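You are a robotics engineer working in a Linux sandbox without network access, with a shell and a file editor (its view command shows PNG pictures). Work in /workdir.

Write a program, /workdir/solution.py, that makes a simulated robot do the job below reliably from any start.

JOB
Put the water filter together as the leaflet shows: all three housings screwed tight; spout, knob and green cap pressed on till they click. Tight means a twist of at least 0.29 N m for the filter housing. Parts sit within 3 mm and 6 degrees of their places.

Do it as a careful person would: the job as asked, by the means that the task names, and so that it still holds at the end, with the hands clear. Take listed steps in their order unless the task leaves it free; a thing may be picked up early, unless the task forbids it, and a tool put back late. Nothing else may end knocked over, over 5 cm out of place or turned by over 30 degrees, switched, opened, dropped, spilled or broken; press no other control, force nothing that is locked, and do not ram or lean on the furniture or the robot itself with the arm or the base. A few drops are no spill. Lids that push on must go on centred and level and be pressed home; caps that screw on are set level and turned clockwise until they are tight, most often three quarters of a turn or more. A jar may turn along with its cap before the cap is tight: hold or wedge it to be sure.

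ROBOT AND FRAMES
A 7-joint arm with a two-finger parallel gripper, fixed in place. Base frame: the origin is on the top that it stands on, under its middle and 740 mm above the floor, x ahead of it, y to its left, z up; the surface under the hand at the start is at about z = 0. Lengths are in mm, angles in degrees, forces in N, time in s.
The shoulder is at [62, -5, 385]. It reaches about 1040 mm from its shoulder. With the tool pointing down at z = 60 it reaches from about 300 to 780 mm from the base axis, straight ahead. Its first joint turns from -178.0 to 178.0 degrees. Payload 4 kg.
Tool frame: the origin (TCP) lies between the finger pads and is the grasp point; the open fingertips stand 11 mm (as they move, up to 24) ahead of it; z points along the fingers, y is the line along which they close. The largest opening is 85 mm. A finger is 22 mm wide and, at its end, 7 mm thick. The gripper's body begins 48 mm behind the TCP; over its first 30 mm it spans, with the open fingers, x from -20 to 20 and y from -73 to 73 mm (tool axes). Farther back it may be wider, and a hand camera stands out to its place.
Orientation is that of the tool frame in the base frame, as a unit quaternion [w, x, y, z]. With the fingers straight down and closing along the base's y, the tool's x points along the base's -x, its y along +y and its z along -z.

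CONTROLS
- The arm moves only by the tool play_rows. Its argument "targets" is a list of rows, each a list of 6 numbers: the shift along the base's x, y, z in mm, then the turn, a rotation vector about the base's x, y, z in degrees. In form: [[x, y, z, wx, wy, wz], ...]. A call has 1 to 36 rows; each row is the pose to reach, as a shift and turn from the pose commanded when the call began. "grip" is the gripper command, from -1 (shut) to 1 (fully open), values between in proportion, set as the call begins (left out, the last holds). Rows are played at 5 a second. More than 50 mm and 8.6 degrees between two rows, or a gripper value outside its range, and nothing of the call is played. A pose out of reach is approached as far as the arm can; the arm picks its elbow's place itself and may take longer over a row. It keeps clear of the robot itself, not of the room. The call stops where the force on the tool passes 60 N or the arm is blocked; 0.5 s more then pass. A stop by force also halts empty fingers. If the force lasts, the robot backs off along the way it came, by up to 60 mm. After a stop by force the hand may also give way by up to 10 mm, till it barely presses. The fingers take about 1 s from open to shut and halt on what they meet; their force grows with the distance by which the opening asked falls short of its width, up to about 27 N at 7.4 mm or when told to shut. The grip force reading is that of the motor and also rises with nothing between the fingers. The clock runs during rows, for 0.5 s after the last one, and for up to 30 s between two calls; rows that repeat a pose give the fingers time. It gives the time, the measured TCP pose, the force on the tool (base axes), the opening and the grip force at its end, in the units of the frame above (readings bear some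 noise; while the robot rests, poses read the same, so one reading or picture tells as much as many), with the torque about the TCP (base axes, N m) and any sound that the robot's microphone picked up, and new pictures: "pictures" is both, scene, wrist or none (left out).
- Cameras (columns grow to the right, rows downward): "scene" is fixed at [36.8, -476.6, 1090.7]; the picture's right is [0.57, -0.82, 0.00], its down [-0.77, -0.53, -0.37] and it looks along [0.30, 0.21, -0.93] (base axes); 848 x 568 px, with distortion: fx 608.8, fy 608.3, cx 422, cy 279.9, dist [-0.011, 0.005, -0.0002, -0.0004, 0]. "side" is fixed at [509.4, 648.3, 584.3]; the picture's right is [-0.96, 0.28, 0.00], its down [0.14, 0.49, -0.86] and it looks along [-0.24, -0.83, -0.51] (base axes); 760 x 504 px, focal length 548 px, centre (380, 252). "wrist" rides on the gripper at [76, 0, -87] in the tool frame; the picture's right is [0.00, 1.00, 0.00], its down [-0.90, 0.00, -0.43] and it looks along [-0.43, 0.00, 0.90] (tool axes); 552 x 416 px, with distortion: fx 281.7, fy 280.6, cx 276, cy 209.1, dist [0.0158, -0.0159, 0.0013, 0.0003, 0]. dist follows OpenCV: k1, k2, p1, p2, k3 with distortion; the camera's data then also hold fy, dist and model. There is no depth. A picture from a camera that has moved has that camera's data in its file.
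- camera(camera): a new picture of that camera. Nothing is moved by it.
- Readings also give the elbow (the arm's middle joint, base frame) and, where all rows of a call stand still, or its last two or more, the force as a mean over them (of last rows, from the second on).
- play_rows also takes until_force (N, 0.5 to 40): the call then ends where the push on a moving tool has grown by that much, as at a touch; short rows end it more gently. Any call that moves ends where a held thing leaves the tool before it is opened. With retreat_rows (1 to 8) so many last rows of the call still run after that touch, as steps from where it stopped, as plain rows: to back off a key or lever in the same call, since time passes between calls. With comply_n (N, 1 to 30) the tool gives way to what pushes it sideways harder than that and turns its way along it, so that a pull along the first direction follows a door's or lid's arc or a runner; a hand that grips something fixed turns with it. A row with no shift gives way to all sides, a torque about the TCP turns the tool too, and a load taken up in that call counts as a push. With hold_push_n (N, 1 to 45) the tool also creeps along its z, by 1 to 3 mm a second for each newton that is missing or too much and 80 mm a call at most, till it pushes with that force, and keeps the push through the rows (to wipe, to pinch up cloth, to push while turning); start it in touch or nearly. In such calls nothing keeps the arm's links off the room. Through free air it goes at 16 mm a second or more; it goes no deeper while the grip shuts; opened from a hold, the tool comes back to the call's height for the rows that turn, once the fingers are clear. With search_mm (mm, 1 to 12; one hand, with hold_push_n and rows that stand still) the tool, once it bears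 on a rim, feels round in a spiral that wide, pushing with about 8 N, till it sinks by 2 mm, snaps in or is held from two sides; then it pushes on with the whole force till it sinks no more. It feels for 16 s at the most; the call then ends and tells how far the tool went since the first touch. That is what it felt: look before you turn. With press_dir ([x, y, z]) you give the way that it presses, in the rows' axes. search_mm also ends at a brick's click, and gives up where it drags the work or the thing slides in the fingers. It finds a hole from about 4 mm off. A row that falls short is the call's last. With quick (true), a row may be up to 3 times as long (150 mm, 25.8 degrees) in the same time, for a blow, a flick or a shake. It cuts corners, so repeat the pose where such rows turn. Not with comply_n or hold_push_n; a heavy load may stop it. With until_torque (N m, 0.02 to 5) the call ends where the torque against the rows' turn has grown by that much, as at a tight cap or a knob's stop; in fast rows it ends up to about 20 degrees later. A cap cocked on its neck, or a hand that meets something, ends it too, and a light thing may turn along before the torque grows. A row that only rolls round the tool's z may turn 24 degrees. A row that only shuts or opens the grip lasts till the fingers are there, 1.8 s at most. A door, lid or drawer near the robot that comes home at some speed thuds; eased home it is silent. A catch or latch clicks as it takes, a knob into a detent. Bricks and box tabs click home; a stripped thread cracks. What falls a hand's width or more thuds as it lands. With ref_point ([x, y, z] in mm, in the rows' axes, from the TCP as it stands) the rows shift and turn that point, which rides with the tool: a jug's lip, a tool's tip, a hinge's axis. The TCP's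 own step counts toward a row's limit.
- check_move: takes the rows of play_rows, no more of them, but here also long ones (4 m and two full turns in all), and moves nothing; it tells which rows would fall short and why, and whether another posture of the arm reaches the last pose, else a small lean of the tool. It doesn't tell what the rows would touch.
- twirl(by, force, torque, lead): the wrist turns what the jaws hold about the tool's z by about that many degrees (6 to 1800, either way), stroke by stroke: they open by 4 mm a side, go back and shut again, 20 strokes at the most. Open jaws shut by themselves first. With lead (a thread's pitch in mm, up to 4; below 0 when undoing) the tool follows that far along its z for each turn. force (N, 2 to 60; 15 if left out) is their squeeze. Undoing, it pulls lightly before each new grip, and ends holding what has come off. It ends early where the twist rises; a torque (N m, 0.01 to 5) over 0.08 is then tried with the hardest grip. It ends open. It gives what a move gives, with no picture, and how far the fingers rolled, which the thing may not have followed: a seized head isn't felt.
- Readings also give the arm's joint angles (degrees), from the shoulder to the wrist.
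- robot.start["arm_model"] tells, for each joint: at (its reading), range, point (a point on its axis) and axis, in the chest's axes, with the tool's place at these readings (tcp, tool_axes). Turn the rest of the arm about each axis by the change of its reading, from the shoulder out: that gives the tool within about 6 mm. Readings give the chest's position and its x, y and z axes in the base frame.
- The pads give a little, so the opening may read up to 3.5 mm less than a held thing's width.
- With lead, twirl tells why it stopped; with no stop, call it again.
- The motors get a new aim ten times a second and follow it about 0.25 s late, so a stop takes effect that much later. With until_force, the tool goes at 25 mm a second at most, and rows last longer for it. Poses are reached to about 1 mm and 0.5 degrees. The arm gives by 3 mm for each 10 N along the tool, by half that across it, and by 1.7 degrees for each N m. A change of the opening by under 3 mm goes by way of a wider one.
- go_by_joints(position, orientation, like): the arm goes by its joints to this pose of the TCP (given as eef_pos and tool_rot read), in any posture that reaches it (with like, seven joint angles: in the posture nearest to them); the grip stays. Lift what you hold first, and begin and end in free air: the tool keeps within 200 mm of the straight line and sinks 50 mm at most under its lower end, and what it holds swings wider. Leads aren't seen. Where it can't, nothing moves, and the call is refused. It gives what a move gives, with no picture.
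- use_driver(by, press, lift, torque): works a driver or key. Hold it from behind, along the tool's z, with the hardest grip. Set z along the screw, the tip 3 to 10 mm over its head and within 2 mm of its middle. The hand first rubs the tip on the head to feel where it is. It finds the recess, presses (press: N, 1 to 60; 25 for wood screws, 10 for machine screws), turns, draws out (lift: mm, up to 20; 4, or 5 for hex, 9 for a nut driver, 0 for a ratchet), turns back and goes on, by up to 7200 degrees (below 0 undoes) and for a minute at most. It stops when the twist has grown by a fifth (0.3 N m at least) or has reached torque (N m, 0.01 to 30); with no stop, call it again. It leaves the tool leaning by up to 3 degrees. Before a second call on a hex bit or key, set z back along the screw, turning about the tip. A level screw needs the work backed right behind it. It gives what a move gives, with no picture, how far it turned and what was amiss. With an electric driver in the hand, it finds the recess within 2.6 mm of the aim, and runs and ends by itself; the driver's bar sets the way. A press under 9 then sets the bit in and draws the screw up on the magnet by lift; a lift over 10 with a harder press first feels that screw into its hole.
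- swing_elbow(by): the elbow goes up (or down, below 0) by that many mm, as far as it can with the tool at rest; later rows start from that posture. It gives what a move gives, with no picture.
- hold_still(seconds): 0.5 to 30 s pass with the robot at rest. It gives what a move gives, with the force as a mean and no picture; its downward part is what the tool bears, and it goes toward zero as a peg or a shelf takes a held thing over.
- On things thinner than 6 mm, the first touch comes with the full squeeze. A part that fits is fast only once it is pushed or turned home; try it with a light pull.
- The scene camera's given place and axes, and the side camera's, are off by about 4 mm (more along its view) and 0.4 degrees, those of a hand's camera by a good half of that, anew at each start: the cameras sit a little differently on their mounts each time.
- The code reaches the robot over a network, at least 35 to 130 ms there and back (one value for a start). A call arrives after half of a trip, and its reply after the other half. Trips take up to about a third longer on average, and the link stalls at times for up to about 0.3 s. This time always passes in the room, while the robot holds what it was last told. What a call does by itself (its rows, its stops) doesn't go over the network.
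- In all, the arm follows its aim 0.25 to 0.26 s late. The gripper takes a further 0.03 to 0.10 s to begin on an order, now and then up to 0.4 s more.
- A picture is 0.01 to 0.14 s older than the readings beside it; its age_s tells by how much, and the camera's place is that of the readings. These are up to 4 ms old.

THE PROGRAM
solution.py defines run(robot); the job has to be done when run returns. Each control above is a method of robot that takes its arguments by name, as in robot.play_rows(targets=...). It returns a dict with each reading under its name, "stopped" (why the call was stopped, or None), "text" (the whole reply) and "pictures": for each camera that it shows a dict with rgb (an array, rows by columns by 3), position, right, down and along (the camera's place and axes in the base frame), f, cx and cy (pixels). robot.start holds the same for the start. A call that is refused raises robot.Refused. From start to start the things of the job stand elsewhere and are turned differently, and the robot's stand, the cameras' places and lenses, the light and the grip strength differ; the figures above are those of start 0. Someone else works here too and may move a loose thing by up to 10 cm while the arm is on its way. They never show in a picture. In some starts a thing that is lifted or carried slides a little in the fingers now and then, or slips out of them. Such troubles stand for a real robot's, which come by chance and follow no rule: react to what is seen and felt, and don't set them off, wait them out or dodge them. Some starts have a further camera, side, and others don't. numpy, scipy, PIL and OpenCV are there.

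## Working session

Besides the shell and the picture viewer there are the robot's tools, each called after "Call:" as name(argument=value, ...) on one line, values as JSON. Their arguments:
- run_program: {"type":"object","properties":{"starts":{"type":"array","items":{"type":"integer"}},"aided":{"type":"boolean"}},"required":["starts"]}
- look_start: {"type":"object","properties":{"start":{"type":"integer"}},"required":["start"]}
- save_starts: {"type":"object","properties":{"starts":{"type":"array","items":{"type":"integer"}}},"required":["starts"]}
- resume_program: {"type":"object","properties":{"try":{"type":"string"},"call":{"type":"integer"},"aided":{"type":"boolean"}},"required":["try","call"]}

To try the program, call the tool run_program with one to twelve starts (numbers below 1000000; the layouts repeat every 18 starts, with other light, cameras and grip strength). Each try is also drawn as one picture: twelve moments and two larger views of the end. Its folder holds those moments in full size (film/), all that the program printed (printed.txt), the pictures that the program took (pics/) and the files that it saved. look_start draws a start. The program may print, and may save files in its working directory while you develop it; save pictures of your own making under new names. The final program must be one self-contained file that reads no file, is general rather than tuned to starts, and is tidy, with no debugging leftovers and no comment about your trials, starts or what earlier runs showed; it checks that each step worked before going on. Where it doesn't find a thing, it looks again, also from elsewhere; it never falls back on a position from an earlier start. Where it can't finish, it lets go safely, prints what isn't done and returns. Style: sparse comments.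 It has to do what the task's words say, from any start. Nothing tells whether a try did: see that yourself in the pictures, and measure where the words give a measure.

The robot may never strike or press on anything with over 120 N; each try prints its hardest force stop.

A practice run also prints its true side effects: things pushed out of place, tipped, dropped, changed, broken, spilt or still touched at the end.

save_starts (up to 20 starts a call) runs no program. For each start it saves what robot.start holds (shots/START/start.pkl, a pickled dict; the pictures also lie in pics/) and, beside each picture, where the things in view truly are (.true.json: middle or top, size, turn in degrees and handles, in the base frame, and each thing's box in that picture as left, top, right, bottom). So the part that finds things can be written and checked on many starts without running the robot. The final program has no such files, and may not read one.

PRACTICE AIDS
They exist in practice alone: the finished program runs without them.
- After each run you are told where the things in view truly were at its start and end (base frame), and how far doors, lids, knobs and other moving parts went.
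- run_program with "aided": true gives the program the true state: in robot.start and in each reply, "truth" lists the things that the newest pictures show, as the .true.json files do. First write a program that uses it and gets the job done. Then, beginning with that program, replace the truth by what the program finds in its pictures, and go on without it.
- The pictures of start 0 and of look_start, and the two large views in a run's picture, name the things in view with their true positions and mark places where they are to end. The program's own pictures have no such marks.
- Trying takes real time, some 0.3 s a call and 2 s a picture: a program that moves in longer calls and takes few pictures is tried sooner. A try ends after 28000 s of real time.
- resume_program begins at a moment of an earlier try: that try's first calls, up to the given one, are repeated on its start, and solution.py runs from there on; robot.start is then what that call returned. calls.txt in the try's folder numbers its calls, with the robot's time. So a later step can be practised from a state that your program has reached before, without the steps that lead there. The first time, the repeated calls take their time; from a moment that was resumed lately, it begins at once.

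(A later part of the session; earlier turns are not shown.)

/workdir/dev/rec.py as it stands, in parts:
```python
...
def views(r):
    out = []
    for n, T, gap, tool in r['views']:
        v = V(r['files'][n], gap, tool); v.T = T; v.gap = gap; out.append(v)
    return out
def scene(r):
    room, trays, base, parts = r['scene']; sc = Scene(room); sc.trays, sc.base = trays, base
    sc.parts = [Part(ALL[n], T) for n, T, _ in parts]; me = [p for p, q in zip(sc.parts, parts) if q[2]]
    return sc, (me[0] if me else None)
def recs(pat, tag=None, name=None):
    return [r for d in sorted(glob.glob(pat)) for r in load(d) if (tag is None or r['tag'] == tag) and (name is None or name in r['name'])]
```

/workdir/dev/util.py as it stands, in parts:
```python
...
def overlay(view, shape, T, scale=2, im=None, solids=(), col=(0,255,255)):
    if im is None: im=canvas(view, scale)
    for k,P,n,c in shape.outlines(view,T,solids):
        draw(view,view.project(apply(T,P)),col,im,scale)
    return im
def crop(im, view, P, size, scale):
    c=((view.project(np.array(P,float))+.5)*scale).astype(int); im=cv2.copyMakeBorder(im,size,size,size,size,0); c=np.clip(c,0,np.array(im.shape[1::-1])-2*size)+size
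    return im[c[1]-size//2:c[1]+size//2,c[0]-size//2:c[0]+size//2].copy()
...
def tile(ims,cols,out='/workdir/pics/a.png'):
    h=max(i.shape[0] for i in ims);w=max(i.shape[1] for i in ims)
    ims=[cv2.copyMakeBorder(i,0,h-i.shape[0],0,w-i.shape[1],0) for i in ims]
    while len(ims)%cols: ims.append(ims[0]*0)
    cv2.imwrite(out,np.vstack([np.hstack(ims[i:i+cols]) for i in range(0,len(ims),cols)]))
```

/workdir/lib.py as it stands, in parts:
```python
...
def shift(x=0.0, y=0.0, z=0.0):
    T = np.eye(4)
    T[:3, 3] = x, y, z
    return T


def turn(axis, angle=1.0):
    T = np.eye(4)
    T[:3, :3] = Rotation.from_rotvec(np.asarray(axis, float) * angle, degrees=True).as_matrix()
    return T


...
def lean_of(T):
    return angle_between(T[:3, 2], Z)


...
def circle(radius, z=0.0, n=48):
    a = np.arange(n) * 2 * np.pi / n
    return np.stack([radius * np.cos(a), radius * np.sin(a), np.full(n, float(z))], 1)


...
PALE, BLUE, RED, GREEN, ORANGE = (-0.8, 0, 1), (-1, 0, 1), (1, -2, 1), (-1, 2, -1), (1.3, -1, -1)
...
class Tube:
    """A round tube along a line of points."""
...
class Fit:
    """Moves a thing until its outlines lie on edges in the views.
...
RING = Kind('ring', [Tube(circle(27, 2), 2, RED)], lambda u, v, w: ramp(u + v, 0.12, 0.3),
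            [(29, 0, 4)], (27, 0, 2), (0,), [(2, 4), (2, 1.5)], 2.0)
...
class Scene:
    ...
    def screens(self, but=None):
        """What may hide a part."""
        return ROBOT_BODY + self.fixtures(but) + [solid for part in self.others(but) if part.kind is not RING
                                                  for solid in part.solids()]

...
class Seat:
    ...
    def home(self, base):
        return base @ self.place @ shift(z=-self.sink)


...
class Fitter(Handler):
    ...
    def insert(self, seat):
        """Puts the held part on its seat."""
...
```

View /workdir/pics/a.png

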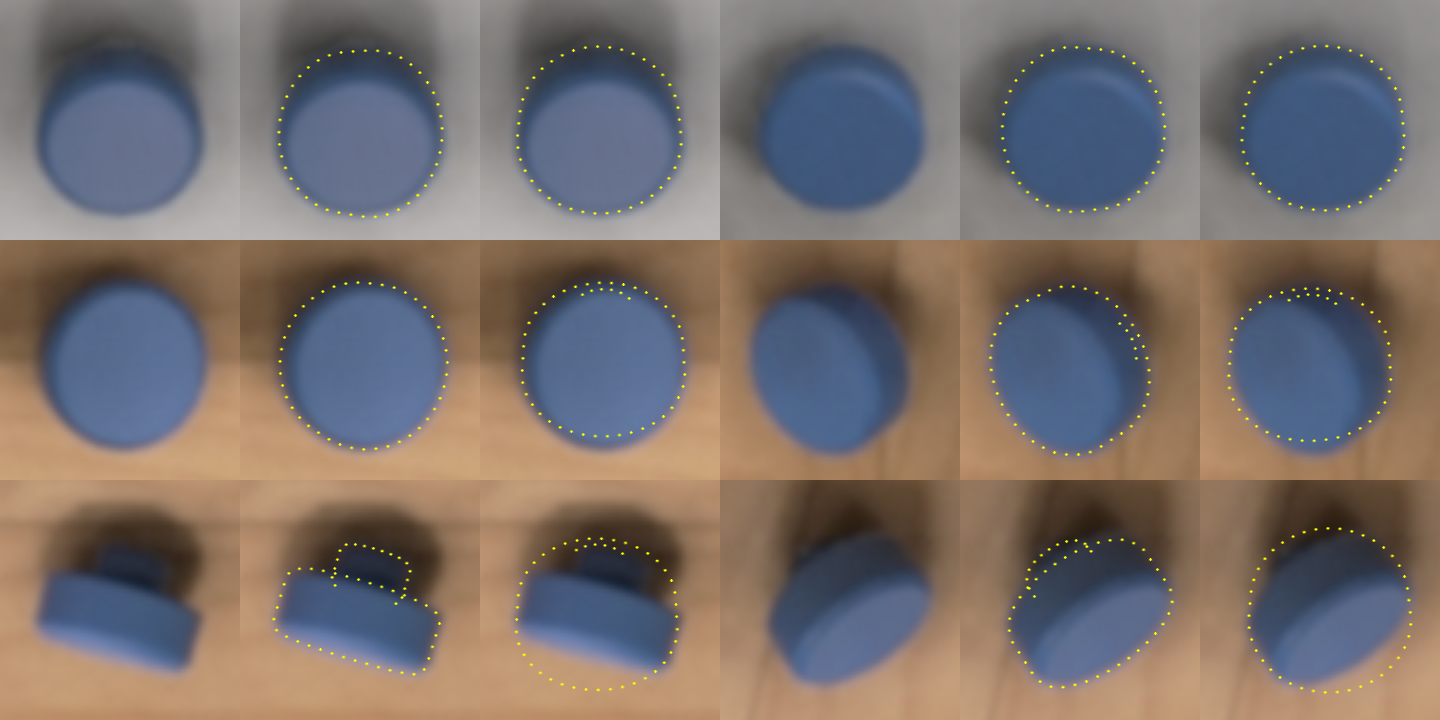

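```bash
cd /workdir && cat > /tmp/r3.py <<'EOF'
import sys; sys.path.insert(0,'/workdir')
from dev.rec import *
RING.pieces[0] = Tube(circle(26.4, 2), 2, RED); ims=[]
for r in recs('runs/019_*','seated','ring') + recs('runs/022_*','seated','ring'):
    sc, part = scene(r); vs = views(r); home = r['prior']
    P = [home] + [home @ turn(Z, yaw) @ shift(27) @ turn(Y, 14) @ shift(-25) for yaw in range(0, 360, 45)]
    F = [Fit(vs, RING, T, (1, 1, 1, 2, 2, 0), sc.screens(part)) for T in P]
    k = int(np.argmax([f.score for f in F[1:]])) + 1
    print(r['dir'][-4:], r['truth'] and r['truth']['tilt'], 'flat %.2f seen %.2f' % (F[0].score, F[0].seen), 'cocked %.2f seen %.2f lean %.0f' % (F[k].score, F[k].seen, lean_of(F[k].T)), end=' | ' if len(ims) % 2 else '\n')
    if r['truth'] and r['truth']['tilt'] > 5:
        for T in (F[0].T, F[k].T): ims.append(crop(overlay(vs[0], RING, T, 2, solids=sc.screens(part)), vs[0], home[:3,3], 300, 2))
tile(ims, 4)
EOF
python3 /tmp/r3.py
```

```text
1802 0 flat 0.92 seen 0.52 cocked 0.58 seen 0.81 lean 13
1802 0 flat 0.89 seen 0.55 cocked 0.55 seen 0.82 lean 14
1802 0 flat 0.92 seen 0.52 cocked 0.54 seen 0.84 lean 13
1804 0 flat 0.91 seen 0.50 cocked 0.53 seen 0.80 lean 13
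1804 0 flat 0.94 seen 0.52 cocked 0.52 seen 0.84 lean 13
1804 13 flat 0.78 seen 0.49 cocked 0.94 seen 0.90 lean 14
1806 0 flat 0.87 seen 0.56 cocked 0.57 seen 0.83 lean 13
1806 0 flat 0.92 seen 0.53 cocked 0.58 seen 0.81 lean 13
1806 0 flat 0.88 seen 0.47 cocked 0.57 seen 0.79 lean 13
1808 0 flat 0.88 seen 0.52 cocked 0.59 seen 0.82 lean 14
1808 0 flat 0.90 seen 0.49 cocked 0.54 seen 0.81 lean 13
1808 0 flat 0.94 seen 0.48 cocked 0.52 seen 0.83 lean 13
1809 0 flat 0.93 seen 0.45 cocked 0.47 seen 0.82 lean 13
1809 0 flat 0.93 seen 0.44 cocked 0.46 seen 0.80 lean 13
1809 0 flat 0.89 seen 0.39 cocked 0.48 seen 0.81 lean 13
1810 0 flat 0.80 seen 0.55 cocked 0.55 seen 0.81 lean 13
1810 0 flat 0.89 seen 0.48 cocked 0.44 seen 0.84 lean 13
1810 0 flat 0.90 seen 0.50 cocked 0.48 seen 0.82 lean 13
1811 0 flat 0.87 seen 0.50 cocked 0.52 seen 0.82 lean 13
1811 0 flat 0.89 seen 0.50 cocked 0.53 seen 0.83 lean 13
1811 0 flat 0.87 seen 0.47 cocked 0.42 seen 0.83 lean 12
1812 0 flat 0.82 seen 0.35 cocked 0.52 seen 0.80 lean 13
1812 0 flat 0.92 seen 0.53 cocked 0.52 seen 0.83 lean 13
1812 0 flat 0.90 seen 0.48 cocked 0.48 seen 0.83 lean 13
1809 0 flat 0.93 seen 0.52 cocked 0.50 seen 0.83 lean 13
1809 0 flat 0.92 seen 0.51 cocked 0.52 seen 0.83 lean 13
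1809 13 flat 0.67 seen 0.32 cocked 0.94 seen 0.85 lean 14
1811 0 flat 0.87 seen 0.52 cocked 0.55 seen 0.83 lean 13
1811 0 flat 0.85 seen 0.51 cocked 0.52 seen 0.84 lean 13
1811 0 flat 0.88 seen 0.47 cocked 0.44 seen 0.83 lean 12
1815 0 flat 0.88 seen 0.36 cocked 0.55 seen 0.79 lean 13
1815 0 flat 0.86 seen 0.46 cocked 0.51 seen 0.77 lean 13
1815 0 flat 0.83 seen 0.59 cocked 0.70 seen 0.80 lean 14
1816 0 flat 0.91 seen 0.52 cocked 0.58 seen 0.82 lean 14
1816 0 flat 0.81 seen 0.36 cocked 0.52 seen 0.80 lean 13
1816 0 flat 0.85 seen 0.51 cocked 0.61 seen 0.80 lean 13
1817 15 flat 0.79 seen 0.50 cocked 0.92 seen 0.93 lean 16
1817 0 flat 0.89 seen 0.54 cocked 0.50 seen 0.83 lean 13
1817 0 flat 0.88 seen 0.46 cocked 0.50 seen 0.83 lean 13
```

View /workdir/pics/a.png

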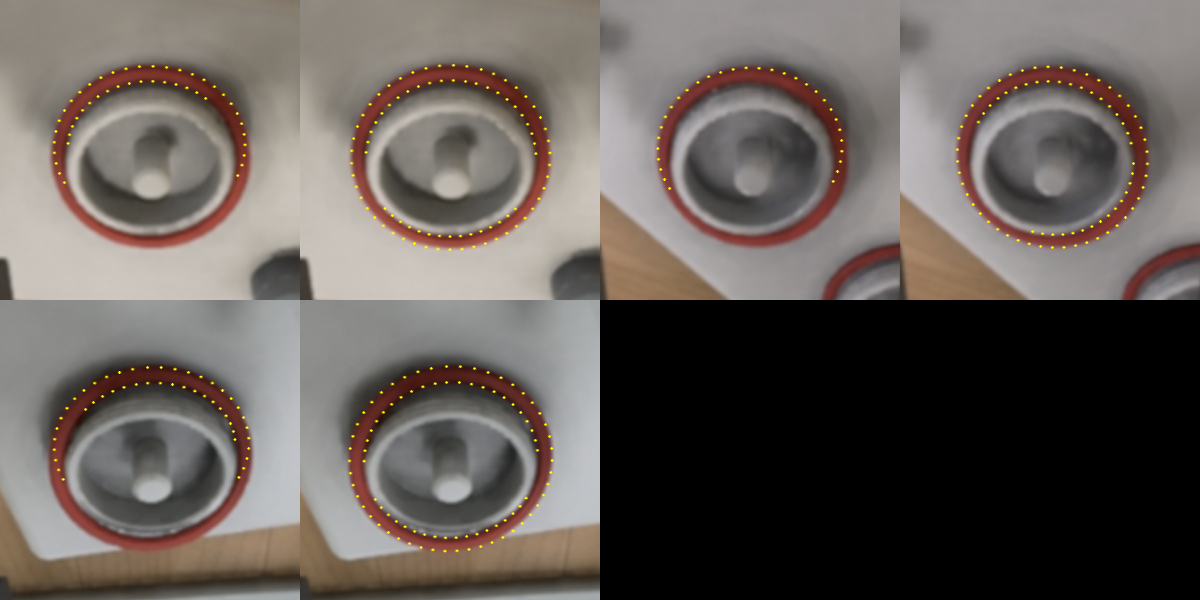

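```bash
cd /workdir && ls && wc -l src/*.py dev/*.py && cat build.sh && cat src/10_head.py src/20_arm.py
```

```text
build.sh
dev
explore_head.py
geo.py
lib.py
mont.py
o1.txt
o2.txt
old
pics
rect.py
runs
shots
solution.py
src
start0
t1.py
t10.py
t2.py
t3.py
t4.py
t5.py
t6.py
t7.py
t8.py
t9.py
truth.py
    83 src/10_head.py
   177 src/20_arm.py
   148 src/30_motion.py
    22 src/40_room.py
   214 src/50_view.py
    91 src/60_parts.py
   213 src/70_scene.py
   223 src/80_look.py
   508 src/90_job.py
    47 dev/base.py
    34 dev/data.py
    15 dev/drop.py
    16 dev/e1.py
   104 dev/e2.py
    25 dev/e3.py
    35 dev/e4.py
     4 dev/ed.py
    23 dev/holdtest.py
    53 dev/hook.py
    26 dev/noway.py
    31 dev/offline.py
    20 dev/rec.py
    16 dev/short.py
    24 dev/sus.py
     8 dev/t_twirl.py
    32 dev/util.py
  2192 total
#!/bin/bash
# usage: build.sh [extra files]; joins src/*.py and the extras into solution.py
cd /workdir; cat src/[0-9]*.py "$@" > solution.py; cat src/[0-9]*.py > lib.py
"""Puts the water filter together as its leaflet shows. Lengths in mm, angles in degrees."""
import collections
import contextlib
import copy
import re

import cv2
import numpy as np
from scipy.spatial.transform import Rotation

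X, Y, Z = np.eye(3)
HERE = np.eye(4)


class Trouble(Exception):
    """A step that did not work."""


class NoWay(Trouble):
    """The arm cannot get there."""


class Hopeless(Exception):
    """Something that another try will not mend."""


# ---------------------------------------------------------------- poses

def unit(v):
    return v / np.maximum(np.linalg.norm(v, axis=-1, keepdims=True), 1e-9)


def shift(x=0.0, y=0.0, z=0.0):
    T = np.eye(4)
    T[:3, 3] = x, y, z
    return T


def turn(axis, angle=1.0):
    T = np.eye(4)
    T[:3, :3] = Rotation.from_rotvec(np.asarray(axis, float) * angle, degrees=True).as_matrix()
    return T


def apply(T, points):
    return np.asarray(points, float) @ T[:3, :3].T + T[:3, 3]


def inv(T):
    return np.linalg.inv(T)


def rotvec(R):
    return Rotation.from_matrix(R).as_rotvec(degrees=True)


def wrap(angle):
    return (angle + 180) % 360 - 180


def heading(v):
    return np.degrees(np.arctan2(v[..., 1], v[..., 0]))


def angle_between(a, b):
    return np.degrees(np.arccos(np.clip(unit(a) @ unit(b), -1, 1)))


def lean_of(T):
    return angle_between(T[:3, 2], Z)


def pointing(yaw, tilt=0.0):
    """Tool pointing down, its camera behind it as seen along yaw, the fingers tilted forward."""
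    return turn(Z, yaw) @ turn(Y, 180 - tilt)


def between(A, B, step=45.0, step_angle=8.0):
    """Poses on the straight way from A to B, without A."""
    d, w = B[:3, 3] - A[:3, 3], rotvec(B[:3, :3] @ A[:3, :3].T)
    n = int(max(np.linalg.norm(d) / step, np.linalg.norm(w) / step_angle)) + 1
    return [shift(*(A[:3, 3] + d * s)) @ turn(w, s) @ shift(*-A[:3, 3]) @ A for s in np.arange(1, n + 1) / n]


# ---------------------------------------------------------------- the arm and what is in its way

class Solid:
    """A box, or an upright cylinder if only a radius and a height are given."""

    def __init__(self, T, low, high):
        low, high = np.array(low, float), np.array(high, float)
        self.round = len(low) == 2
        middle = (0, 0, (low[1] + high[1]) / 2) if self.round else (low + high) / 2
        self.half = np.array([high[0], (high[1] - low[1]) / 2]) if self.round else (high - low) / 2
        self.T = T @ shift(*middle)

    def at(self, T):
        solid = copy.copy(self)
        solid.T = T @ self.T
        return solid

    def distance(self, points):
        p = (points - self.T[:3, 3]) @ self.T[:3, :3]
        if self.round:
            p = np.stack([np.hypot(p[..., 0], p[..., 1]), p[..., 2]], -1)
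        d = np.abs(p) - self.half
        return np.linalg.norm(np.maximum(d, 0), axis=-1) + np.minimum(d.max(-1), 0)

    def hides(self, points, eye):
        p = (points - self.T[:3, 3]) @ self.T[:3, :3]
        d = (eye - self.T[:3, 3]) @ self.T[:3, :3] - p + 1e-7
        half = self.half[[0, 0, 1]] if self.round else self.half
        a, b = (-half - p) / d, (half - p) / d
        enter, leave = np.maximum(np.minimum(a, b).max(-1), 0), np.minimum(np.maximum(a, b).min(-1), 1)
        if not self.round:
            return enter < leave
        p, d = p[..., :2], d[..., :2]
        nearest = np.clip(-(p * d).sum(-1) / (d * d).sum(-1), enter, leave)
        return (enter < leave) & (np.linalg.norm(p + nearest[..., None] * d, axis=-1) < half[0])


def circle(radius, z=0.0, n=48):
    a = np.arange(n) * 2 * np.pi / n
    return np.stack([radius * np.cos(a), radius * np.sin(a), np.full(n, float(z))], 1)


def post(T, radius, low, high):
    return Solid(T, (0, low), (radius, high))


ROBOT_BODY = [Solid(np.eye(4), (-97, -134, 0), (123, 222, 100)), post(shift(60), 52, 100, 440),
              post(shift(-62, 174), 45, 100, 1100)]


def fingertip(gap):
    """How far the fingertips stand ahead of the TCP at this opening."""
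    return np.sqrt(57.2 ** 2 - (gap / 2 - 4.9) ** 2) - 32.6


def hand_spheres(gap, care=1.0):
    """The hand as rows of x, y, z, radius and the room to spare that is wanted there."""
    tip, inner = fingertip(gap), gap / 2
    rows = [(0, y, -70, 22, 4) for y in (-22, 0, 22)]
    rows += [(0, 0, z, 42, 8) for z in (-115, -150, -190, -230, -270)]
    rows += [(55, y, -149, 22, 8) for y in (-30, 0, 30)]
    rows += [(82, 0, -98, 22, 6), (55, 0, -110, 10, 6), (-42, 0, -92, 20, 6), (-42, 0, -108, 20, 6)]
    for side in (-1, 1):
        rows += [(x, side * (inner + r), tip - back, r, 0) for x in (-7.5, 0, 7.5)
                 for back, r in ((3.5, 3.5), (12, 4), (21, 4.5), (31, 5))]
        for x in (-8, 8):
            rows += [(x, side * (inner + 17), tip - 48, 13, 3), (x, side * (inner / 2 + 39), -58, 13, 4),
                     (x, side * 60, -78, 13, 4)]
    return np.array(rows, float) * [1, 1, 1, 1, care]


def hand_solids(T, gap):
    """What of the hand may hide things from its camera."""
    tip, inner = fingertip(gap), gap / 2
    solids = [Solid(T, (-22, -45, -100), (24, 45, -53))]
    for side in (T, T @ turn(Z, 180)):
        solids += [Solid(side, (-12, inner - 0.3, tip - 40), (12, inner + 8.5, tip - 0.5)),
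                   Solid(side, (-16, inner + 7, tip - 50), (16, inner + 14, tip - 23)),
                   Solid(side, (-21, inner - 1, tip - 62), (21, inner + 25, tip - 40)),
                   Solid(side, (-21, inner / 2 + 5, -70), (21, inner / 2 + 52, tip - 52))]
    return solids


def room_to_spare(spheres, poses, solids):
    """The least distance, for each pose, of spheres that ride with it from the solids."""
    poses = np.reshape(poses, (-1, 4, 4))
    points = np.einsum('nij,kj->nki', poses[:, :3, :3], spheres[:, :3]) + poses[:, None, :3, 3]
    return least_distance(points, spheres[:, 3] + spheres[:, 4], solids)


def least_distance(points, radii, solids):
    least = np.full(len(points), 60.0)
    middle = points.mean(1)
    reach = (np.linalg.norm(points - middle[:, None], axis=-1) + radii).max(1)
    for solid in solids:
        near = solid.distance(middle) - reach < least
        if near.any():
            least[near] = np.minimum(least[near], (solid.distance(points[near]) - radii).min(1))
    return least


class Arm:
    """Kinematics, for many postures at once."""
    SPARE = np.array([10, 10, 10, 1.5, 10, 8, 22])

    def __init__(self, start):
        model = start['arm_model']
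        chest = shift(*start['chest position'])
        chest[:3, :3] = np.transpose(start['chest axes'])
        self.at = np.array(model['at'])
        self.low, self.high = np.transpose(model['range']) + [self.SPARE, -self.SPARE]
        self.points = apply(chest, model['point'])
        self.axes = unit(np.array(model['axis']) @ chest[:3, :3].T)
        tool = shift(*model['tcp'])
        tool[:3, :3] = Rotation.from_matrix(np.transpose(model['tool_axes'])).as_matrix()
        self.tool = chest @ tool
        self.foot = np.append(self.points[0, :2], self.points[1, 2])
        self.upper, self.fore = np.linalg.norm(self.points[[3, 5]] - self.points[[1, 3]], axis=1)
        self.hand = np.linalg.norm(self.tool[:3, 3] - self.points[5])

    def forward(self, q):
        """Tool poses, and the joints' points and axes."""
        q = np.radians(np.atleast_2d(q) - self.at)
        R, t = np.tile(np.eye(3), (len(q), 1, 1)), np.zeros((len(q), 3))
        points, axes = [], []
        for k, (point, axis) in enumerate(zip(self.points, self.axes)):
            points.append(R @ point + t)
            axes.append(R @ axis)
            K = np.cross(np.eye(3), axis)
            R = R @ (np.eye(3) + np.sin(q[:, k, None, None]) * K + (1 - np.cos(q[:, k, None, None])) * (K @ K))
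            t = points[-1] - R @ point
        T = np.tile(np.eye(4), (len(q), 1, 1))
        T[:, :3, :3], T[:, :3, 3] = R @ self.tool[:3, :3], R @ self.tool[:3, 3] + t
        return T, np.stack(points, 1), np.stack(axes, 1)

    def elbow_up(self, T):
        """Postures near those that reach the poses with the elbow straight up."""
        wrist = T[:, :3, 3] - self.hand * T[:, :3, 2] - self.foot
        a, b = self.upper, self.fore
        d = np.clip(np.linalg.norm(wrist, axis=1), a - b + 1, a + b - 1)
        q = np.zeros((len(T), 7))
        q[:, 0] = np.arctan2(wrist[:, 1], wrist[:, 0])
        q[:, 1] = np.arctan2(np.hypot(wrist[:, 0], wrist[:, 1]), wrist[:, 2]) \
            - np.arccos((a * a + d * d - b * b) / (2 * a * d))
        q[:, 3] = np.pi - np.arccos((a * a + b * b - d * d) / (2 * a * b))
        forearm = Rotation.from_euler('ZY', np.c_[q[:, 0], q[:, 1] + q[:, 3]]).as_matrix()
        local = forearm.transpose(0, 2, 1) @ T[:, :3, :3]
        q[:, 5] = np.arctan2(local[:, 0, 2], local[:, 2, 2])
        roll = Rotation.from_euler('y', -q[:, 5]).as_matrix() @ local
        q[:, 6] = np.arctan2(roll[:, 1, 0], -roll[:, 0, 0])
        return np.degrees(q)

    def solve(self, T, seed=None):
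        """Joint angles for the poses, and how many degrees they keep from their ends (below 0: no good)."""
        T = np.reshape(T, (-1, 4, 4))
        q = self.elbow_up(T) if seed is None else np.array(np.broadcast_to(seed, (len(T), 7)), float)
        for _ in range(9):
            now, points, axes = self.forward(q)
            error = np.c_[(T[:, :3, 3] - now[:, :3, 3]) / 300,
                          np.cross(now[:, :3, :3], T[:, :3, :3], axis=1).sum(2) / 2]
            J = np.concatenate([np.cross(axes, now[:, None, :3, 3] - points) / 300, axes], 2)
            step = J @ np.linalg.solve(J.transpose(0, 2, 1) @ J + 2e-3 * np.eye(6), error[..., None])
            q += np.degrees(np.clip(step[..., 0], -0.4, 0.4))
        if seed is None:
            q = wrap(q)
        spare = np.minimum(q - self.low, self.high - q).min(1)
        return q, np.where((np.linalg.norm(error, axis=1) < 0.006) & (q[:, 3] > 14), spare, -99)

    def room(self, q, solids):
        """Room to spare for the links."""
        _, points, _ = self.forward(q)
        shoulder, elbow, wrist = points[:, 1], points[:, 3], points[:, 5]
        chain = [shoulder + (elbow - shoulder) * s for s in (0.5, 0.75, 1)]
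        chain += [elbow + (wrist - elbow) * s for s in (0.25, 0.5, 0.75, 1)]
        return least_distance(np.stack(chain, 1), np.array([70, 75, 85, 70, 60, 60, 68]), solids)
```

```bash
cd /workdir && cat src/90_job.py | sed -n 1,420p
```

```text
# ---------------------------------------------------------------- handling the parts

YAWS = np.arange(0, 360, 10)
NO_GOOD = 1e4
Grasp = collections.namedtuple('Grasp', 'cost T posture opening hold')


class Handler(Looker):
    """Picks parts up, carries them and puts them down."""

    def ease(self, poses, width, opening, rise, but):
        """What it costs to work at each of the tool poses, coming from rise above them, and the postures there."""
        scene, arm = self.scene, self.arm
        cost, postures = np.full(len(poses), NO_GOOD), np.zeros((len(poses), 7))
        tilt = np.degrees(np.arccos(np.clip(-poses[:, 2, 2], -1, 1)))
        good = (tilt < 56) & (np.abs(poses[:, 2, 1]) < 0.2)
        good[good] = room_to_spare(hand_spheres(width), poses[good], scene.floors()) > 0.3
        poses, solids = poses[good], scene.solids(but) + ROBOT_BODY
        if not len(poses):
            return cost, postures
        low, spare = arm.solve(poses)
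        high, spare_high = arm.solve(shift(z=rise) @ poses, low)
        spare = np.minimum(spare, spare_high)
        room, free = (np.min([room_to_spare(hand_spheres(gap, care), shift(z=up) @ poses, solids)
                              for gap, up in states], 0)
                      for care, states in ((0.3, [(width, 0), (opening, 0), (opening, rise / 3)]),
                                           (1.0, [(opening, 4), (opening, rise)])))
        links = np.minimum(*(arm.room(q, scene.solids(but)) for q in (low, high)))
        free = np.minimum(free, links)
        cost[good] = (tilt[good] + 60 * np.abs(poses[:, 2, 1]) + 2 * np.maximum(15 - spare, 0)
                      + 0.02 * np.abs(low - self.joints).max(1)
                      + 8 * np.maximum(2.5 - room, 0) + 8 * np.maximum(6 - free, 0) + 0.2 * np.maximum(25 - free, 0)
                      + NO_GOOD * ((spare < 0) | (np.minimum(room, links) < 0.4)))
        postures[good] = low
        return cost, postures

    def plan_grasp(self, part, goals, entry):
        """The best grasp on a part with which it can also be put at one of the goals, if there is any."""
        kind, best = part.kind, Grasp(NO_GOOD / 2, None, None, None, None)
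        upright = max(lean_of(part.T), lean_of(goals[0])) < 8
        pitches = np.arange(-45, 46, 7.5) if upright else np.arange(-180, 180, 7.5)
        sides, spins = ((0, 180, 90, 270), [0]) if kind is SPOUT else ([0], YAWS)
        turns = np.array([pointing(side, pitch) for side in sides for pitch in pitches])
        spins = np.array([turn(Z, spin) for spin in spins])
        for rank, (height, depth) in enumerate(kind.grips):
            if best.cost <= 20 * rank:
                break
            tools = shift(z=height) @ turns @ shift(z=depth - fingertip(kind.width))
            tools = tools[room_to_spare(hand_spheres(kind.width + 4, 0.3), tools, kind.blocks) > 0.5]
            there = self.ease((goals[:, None] @ tools).reshape(-1, 4, 4), kind.width, kind.width + 8, entry + 25, part)
            there = there[0].reshape(len(goals), -1).min(0) + 20 * rank
            if kind is SPOUT:
                there += 60 * (tools[:, 0, 0] > 0.5)  # The arch would hide the foot from the camera.
            tools, there = tools[there < NO_GOOD / 2], there[there < NO_GOOD / 2]
            poses = (part.T @ spins[:, None] @ tools).reshape(-1, 4, 4)
            for extra, spread in ((0, 16), (25, 8)):
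                if len(tools) and best.cost > extra + there.min():
                    cost, postures = self.ease(poses, kind.width, kind.width + spread, 60, part)
                    cost += np.tile(there, len(spins)) + extra
                    k = cost.argmin()
                    if cost[k] < best.cost:
                        best = Grasp(cost[k], poses[k], postures[k], kind.width + spread, inv(tools[k % len(tools)]))
        return None if best.T is None else best

    def above(self, T, posture, height):
        T = shift(z=height) @ T
        self.go(T, self.arm.solve(T, posture)[0][0])

    def gripping(self, kind):
        return kind.width - 6 < self.gap < kind.width + 4

    def take_hold(self, part, grasp):
        kind, scene = part.kind, self.scene
        self.grip(grasp.opening)
        top = apply(part.T, kind.points)[:, 2].max()
        self.above(grasp.T, grasp.posture, top + 22 - apply(grasp.T, Z * fingertip(grasp.opening))[2])
        view = self.picture()
        fit = Fit([view], kind, part.T, (3, 3, 0, 0, 0, 3 * (lean_of(part.T) % 175 > 20)), scene.screens(part),
                  shift(*part.middle), (10, 6, 3, 2))
        self.debug('hover', part, fit, [view])
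        if fit.score < 0.4:
            part.lost = True
            raise Trouble(f'the {kind.name} is not where it was')
        T = fit.T @ inv(part.T) @ grasp.T
        part.T = fit.T
        for other in scene.neighbours(part):
            if not scene.shows(other, [view]):
                self.say(f'NEIGHBOUR {other.kind.name}')
        self.line(shift(z=self.aim[2, 3] - T[2, 3]) @ T)
        part.lost = True
        if self.touch(shift(z=3) @ T, 6, 5):
            raise Trouble(f'the fingers met something beside the {kind.name}')
        self.settle(T)
        self.grip(0)
        self.say('shut')
        if not self.gripping(kind):
            self.grip(grasp.opening)
            raise Trouble(f'the {kind.name} was missed')
        self.held, self.hold, part.lost = part, grasp.hold, False

    def pick(self, part, grasp):
        self.take_hold(part, grasp)
        if BASE_BLOCKS[0].at(self.scene.base).distance(part.middle * [1, 1, 0]) > 0:
            return self.rise(45, 15)
        if self.touch(shift(z=110 if part.kind is HOUSING else 45) @ self.aim, 9, 4):
            self.line(grasp.T, 5)
            self.release()
            part.lost = True
            raise Trouble(f'the {part.kind.name} is stuck on the base')

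    def measure_hold(self, view):
        """Sees whether the part has slid in the fingers, and takes note of it. Tells whether it has."""
        kind, T = self.held.kind, self.pose @ self.hold
        if not self.gripping(kind):
            raise Trouble(f'the {kind.name} slipped out of the fingers')
        pads = self.pose @ shift(z=fingertip(kind.width) - 8)
        offsets = grid((-12, 12.1), (-12, 12.1), 2).reshape(-1, 3) @ pads[:3, [0, 2, 1]].T
        squat = kind in (CAP, KNOB, STOPPER)  # Their lean does not show, and pressing rights it.
        leeway = (2, 0.4, 1) if squat else (2, 0.4, 1, 3, 4) if kind is RING else (3, 0.4, 3, 0.5, 3)
        fits = []
        for angle in [0] if squat else np.arange(-30, 31, 3):
            turned = pads @ turn(Y, angle) @ inv(pads) @ T
            like = likeness([view], kind, turned, offsets, ()) - 0.004 * np.linalg.norm(offsets, axis=1)
            fits += [Fit([view], kind, guess, leeway, axes=pads, reaches=(12, 8, 5, 3, 2))
                     for guess in (turned, shift(*offsets[like.argmax()]) @ turned)]
        slid = max(fits, key=lambda fit: fit.score + 0.3 * likeness([view], kind, fit.T, np.zeros((1, 3)), ())[0]
                   - 0.002 * angle_between(fit.T[:3, 2], T[:3, 2])
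                   - 0.012 * np.linalg.norm(apply(fit.T @ inv(T), pads[:3, 3]) - pads[:3, 3]))
        same = Fit([view], kind, T, (0.3, 0.3, 0.3, 0.2, 0.2), axes=pads, reaches=(3, 2))
        self.debug('held', self.held, slid, [view], f'same {same.score:.2f}')
        if slid.score < same.score + 0.12 or np.linalg.norm(apply(slid.T - T, kind.points), axis=1).max() < 2.5:
            return False
        self.hold = inv(self.pose) @ slid.T
        self.say(f'SLID {np.round((slid.T - T)[:3, 3], 1)}')
        return True

    def carry(self, goals, height, slack=0):
        """Brings the held part over one of the goals. Gives the tool pose that puts it there, and a view."""
        part, kind = self.held, self.held.kind
        for _ in range(4):
            poses = goals @ inv(self.hold)
            cost, postures = self.ease(shift(z=slack) @ poses, kind.width, kind.width + 8, height - slack, part)
            if cost.min() > NO_GOOD / 2:
                raise NoWay(f'the {kind.name} is held awkwardly')
            self.above(poses[cost.argmin()], postures[cost.argmin()], height)
            view = self.picture()
            if not self.measure_hold(view):
                return poses[cost.argmin()], view
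        raise Trouble(f'the {kind.name} keeps sliding in the fingers')

    def lower(self, T, force, beyond, step):
        """Lowers the tool until it pushes with that force. Gives its height over T."""
        self.touch(shift(z=T[2, 3] - beyond - self.aim[2, 3]) @ self.aim, force, step)
        self.say(f'lowered {force}: {np.round((self.pose - T)[:3, 3], 1)}')
        return self.pose[2, 3] - T[2, 3]

    def lead_in(self, T, entry):
        """Lowers the held part onto a peg or into a hole, feeling for it if need be. Tells whether it went in."""
        self.settle(shift(z=entry + 4) @ T)
        height = self.lower(T, 3, 1, 1.2)
        if 0.55 * entry < height < entry + 3.5:
            self.play([self.aim] * 8, hold_push_n=8, search_mm=4, press_dir=[0, 0, -1])
            self.aim = self.pose
            height = self.pose[2, 3] - T[2, 3]
            self.say(f'felt: {np.round((self.pose - T)[:3, 3], 1)}')
        return height < 0.55 * entry

    def release(self):
        part, self.held = self.held, None
        part.T = self.pose @ self.hold
        self.grip(part.kind.width + 8)
        if part.kind is SPOUT:
            self.line(self.aim @ shift(z=-60), 20)
        else:
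            self.rise(45)

    def rests(self, part, *turns):
        """Poses at a free spot for a part turned in these ways."""
        kind = part.kind
        if kind is SPOUT and lean_of(turns[0]) < 1:
            return np.array([shift(*self.scene.stand[:3, 3]) @ turn(Z, yaw) for yaw in YAWS])
        spot = shift(*self.scene.free_spot(part, self.arm.foot))
        return np.array([spot @ turn(Z, yaw) @ grounded(kind, T, Z * kind.height / 2) for T in turns for yaw in YAWS])

    def beds(self, part):
        """Poses on its side at a free spot, from which a part is easily stood up."""
        kind = part.kind
        goals = self.rests(part, *(turn(X if kind is SPOUT else Y, lean) for lean in (90, -90)))
        tools = np.array([shift(z=kind.height / 2) @ pointing(side, 45) @ shift(z=-fingertip(kind.width))
                          for side in (0, 90, 180, 270)])
        cost = self.ease((goals[:, None] @ tools).reshape(-1, 4, 4), kind.width, kind.width + 16, 60, part)[0]
        cost = cost.reshape(len(goals), -1).min(1)
        return goals[cost < cost.min() + 15]

    def set_down(self, goals):
        part = self.held
        T, _ = self.carry(goals, 38, 12)
        if part.kind is SPOUT and lean_of(goals[0]) < 1:
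            if not self.lead_in(T, 20):
                self.rise(25)
                raise Trouble('the spout did not go onto its stand')
        else:
            self.lower(T, 3, 6, 2)
        self.release()
        part.upset = True
        self.inspect(part)

    def move(self, part, goals):
        """Puts a loose part at one of the goals. Tells whether there was a way to."""
        grasp = self.plan_grasp(part, goals, 15)
        if grasp:
            self.say(f'MOVE {part.kind.name} from lean {lean_of(part.T):.0f} to {lean_of(goals[0]):.0f} cost {grasp.cost:.0f}')
            self.pick(part, grasp)
            self.set_down(goals)
        return grasp is not None

    def put_aside(self):
        """Puts the held part down upright, or else as it is held."""
        part = self.held
        try:
            self.set_down(self.rests(part, HERE))
        except NoWay:
            self.set_down(self.rests(part, self.aim @ self.hold))


# ---------------------------------------------------------------- the job

class Seat:
    """Where a part's foot is put on the base, from how far above that it is led in, and how far it sinks afterwards."""

    def __init__(self, kind, x, y, z, entry, push=0, clicks=False, sink=0):
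        self.kind, self.place, self.entry = kind, shift(x, y, z), entry
        self.push, self.clicks, self.sink = push, clicks, sink

    def goals(self, base):
        return np.array([base @ self.place @ turn(Z, yaw) for yaw in ([0] if self.kind is SPOUT else YAWS)])

    def home(self, base):
        return base @ self.place @ shift(z=-self.sink)


SEATS = [Seat(CAP, -65, -44, DECK, 9, 17, True), Seat(KNOB, 122, -36, DECK, 10, 17, True),
         *(Seat(RING, *neck, DECK + 6.5, 6, sink=6.5) for neck in NECKS),
         *(Seat(kind, *neck, DECK, 18, 10) for kind, neck in zip(CARTRIDGES, NECKS)),
         *(Seat(STOPPER, *neck, 125.3, 7, 12) for neck in NECKS),
         *(Seat(HOUSING, *neck, 52, 90, 4, sink=7.5) for neck in NECKS),
         Seat(SPOUT, 126, 30, DECK, 18, 17, True)]


def upright_over(T, yaw):
    """The tool pose in which a housing at T is screwed."""
    height, depth = HOUSING.grips[0]
    return shift(*T[:3, 3]) @ shift(z=height) @ pointing(yaw) @ shift(z=depth - fingertip(HOUSING.width))


class Fitter(Handler):
    """Fits the parts in the leaflet's order."""

    def open_seats(self):
        taken = [part.seat for part in self.scene.parts] if self.scene else []
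        return [seat for seat in SEATS if seat not in taken]

    def base_has_moved(self, seat, view):
        scene = self.scene
        fit = Fit([view], BASE, scene.base, (3, 3, 0, 0, 0, 1.5), scene.screens(BASE), reaches=(10, 6, 3, 2))
        self.debug('base', None, fit, [view])
        return fit.seen > 0.12 and (fit.score < 0.5 or np.linalg.norm(apply(fit.T - scene.base, seat.place[:3, 3])) > 2)

    def press_on(self, seat, T, extra):
        self.sounds.clear()
        if not self.lead_in(T, seat.entry):
            return False
        height = self.lower(T, seat.push + extra, 7, 0.6)
        if seat.clicks:
            return 'snap' in self.sounds
        return -5 < height < 0.55 * seat.entry

    def set_on_neck(self, T):
        """Lowers a housing over its cartridge. Tells whether it came down onto the neck."""
        if self.touch(shift(z=12) @ T, 4, 3):
            return False
        self.settle(shift(z=7) @ T)
        return self.lower(T, 4, 6, 1) < 4.5

    def screw_down(self, part, seat):
        """Screws a housing that stands on its neck tight."""
        self.held = None
        part.T, part.lost, part.upset = self.scene.base @ seat.place, True, True
        self.grip(HOUSING.width + 12)
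        T = upright_over(part.T, heading(-self.aim[:3, 0]))
        self.line(T, 10)
        self.settle(T)
        for _ in range(4):
            self.twirl(part, by=720, torque=0.4, lead=3)
            if self.stopped:
                break
        tight = 'torque asked for' in self.stopped
        if tight and part.turned < 600:  # Tight too soon: it is cocked.
            self.twirl(part, by=-part.turned - 180, lead=-3)
            tight, part.turned = False, 0
        self.grip(HOUSING.width + 12)
        self.rise(45)
        if not tight:
            raise Trouble('a housing did not come tight')

    def twirl(self, part, **options):
        self.note(self.robot.twirl(force=25, **options))
        self.aim = self.pose
        part.turned += self.reply['fingers rolled']
        self.say(f'twirl: {np.round(self.pose[:3, 3], 1)} {self.reply.get("fingers rolled")} q4 {self.joints[3]}')

    def insert(self, seat):
        """Puts the held part on its seat."""
        kind, scene = seat.kind, self.scene
        self.held.turned = 0
        for attempt in range(3):
            T, view = self.carry(seat.goals(scene.base), seat.entry + 20)
            if attempt == 1 or self.base_has_moved(seat, view):
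                self.measure_base(seat.place[0, 3] / 2)
                T, view = self.carry(seat.goals(scene.base), seat.entry + 20)
            if kind is RING:
                self.settle(shift(z=seat.entry + 4) @ T)
                self.lower(T, 3, 0, 1.5)
                return
            if self.set_on_neck(T) if kind is HOUSING else self.press_on(seat, T, 3 * attempt):
                return
            self.rise(T[2, 3] + seat.entry + 20 - self.aim[2, 3], 15)
        raise Trouble(f'the {kind.name} did not go on')

    def finish(self, part, seat):
        """Screws the part tight or lets go of it, and sees that it sits right."""
        kind, scene = part.kind, self.scene
        self.sounds.clear()
        if kind is HOUSING:
            self.screw_down(part, seat)
        elif self.held:
            self.release()
        part.T, part.seat, part.lost, part.upset = seat.home(scene.base), seat, False, False
        views = self.measure_base(seat.place[0, 3] / 2) if kind is HOUSING else [self.picture()]
        if 'pop' in self.sounds or not (self.sits(part, views) or self.sits(part, self.look_round(part.middle, 230, 0.6))):
            part.seat, part.lost, part.upset = None, True, True
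            raise Trouble(f'the {kind.name} does not sit right')

    def sits(self, part, views):
        kind = part.kind
        leeway = (1, 1, 2, 3, 3, 0) if kind is RING else (1, 1, 2, 0, 0, 3 * (kind is SPOUT))
        fit = Fit(views, kind, part.T, leeway, self.scene.screens(part))
        self.debug('seated', part, fit, views)
        off = inv(part.T) @ fit.T
        return fit.score > 0.4 and np.linalg.norm(off[:3, 3]) < 2.7 and np.linalg.norm(rotvec(off[:3, :3])) < 5

    def on_seat(self, part):
        """The seat that a loose part is at, if any."""
        return next((seat for seat in self.open_seats() if seat.kind is part.kind and np.linalg.norm(
            (self.scene.base @ seat.place)[:2, 3] - part.middle[:2]) < 20), None)

    def look_for(self, part):
        """Finds a lost part, which may have stayed on its seat or on its stand."""
        scene, seat = self.scene, self.on_seat(part)
        self.grip(85)
        if seat:
            home = seat.home(scene.base)
            part.T = home
            if self.inspect(part, [shift(z=up) @ home for up in (0, 4, 8)]):
                return
        elif part.kind is SPOUT:
            last, part.T = part.T, scene.stand
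            if self.inspect(part):
                return
            part.T, part.upset = last, True
        self.find_again(part)

    def elbow_room(self, shifts):
        """How far the elbow can still bend over the nearest housing, with the base shifted by each of the shifts."""
        poses = [shift(*d) @ upright_over(seat.home(self.scene.base), 0)
                 for d in shifts for seat in SEATS if seat.kind is HOUSING]
        return self.arm.high[3] - self.arm.solve(poses)[0][:, 3].reshape(len(shifts), -1).max(1)

    def slide_base(self):
        """Slides the base outward by its middle neck, so that the hand can stand upright on every housing."""
        scene = self.scene
        self.measure_base()
        footprint = apply(scene.base, grid((-155, 156), (-65, 86), 10, 10).reshape(-1, 3))

        def meets(d, solids):
            return any(solid.distance(footprint + d).min() < min(8, solid.distance(footprint).min() - 1)
                       for solid in solids)

        shifts = grid((-100, 101), (-100, 101), 4).reshape(-1, 3)
        shifts = sorted(shifts[self.elbow_room(shifts) > 2.4], key=np.linalg.norm)
        d = next((d for d in shifts if not meets(d, scene.fixtures(BASE))), None)
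        if d is None:
            raise Hopeless('the base stands too near the robot')
        for part in scene.parts:
            if meets(d, part.solids()):
                scene.base = shift(*d) @ scene.base
                goals = self.rests(part, HERE)
                scene.base = shift(*-d) @ scene.base
                if not self.move(part, goals):
                    raise Trouble(f'the {part.kind.name} is in the way of the base')
                return
        self.drag_base(d)

    def drag_base(self, d):
        scene = self.scene
        neck = Part(NECK, scene.base @ shift(*NECKS[1], DECK))
        grasp = self.plan_grasp(neck, np.array([neck.T]), 15)
        if not grasp:
            raise Hopeless('the base cannot be gripped')
        self.say(f'SLIDE {d} cost {grasp.cost:.0f} {np.round(grasp.posture)} tilt {lean_of(grasp.T):.0f} {self.arm.room(self.arm.solve(shift(*d) @ grasp.T, grasp.posture)[0], scene.solids())}')
        self.take_hold(neck, grasp)
        self.touch(shift(*d) @ self.aim, 35, 3)
        self.say(f'slid {np.round((self.pose - grasp.T)[:3, 3], 1)}')
        scene.move_base(shift(*(self.pose - grasp.T)[:2, 3]) @ scene.base)
        self.release()
        self.measure_base()

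    def advance(self, seat):
```

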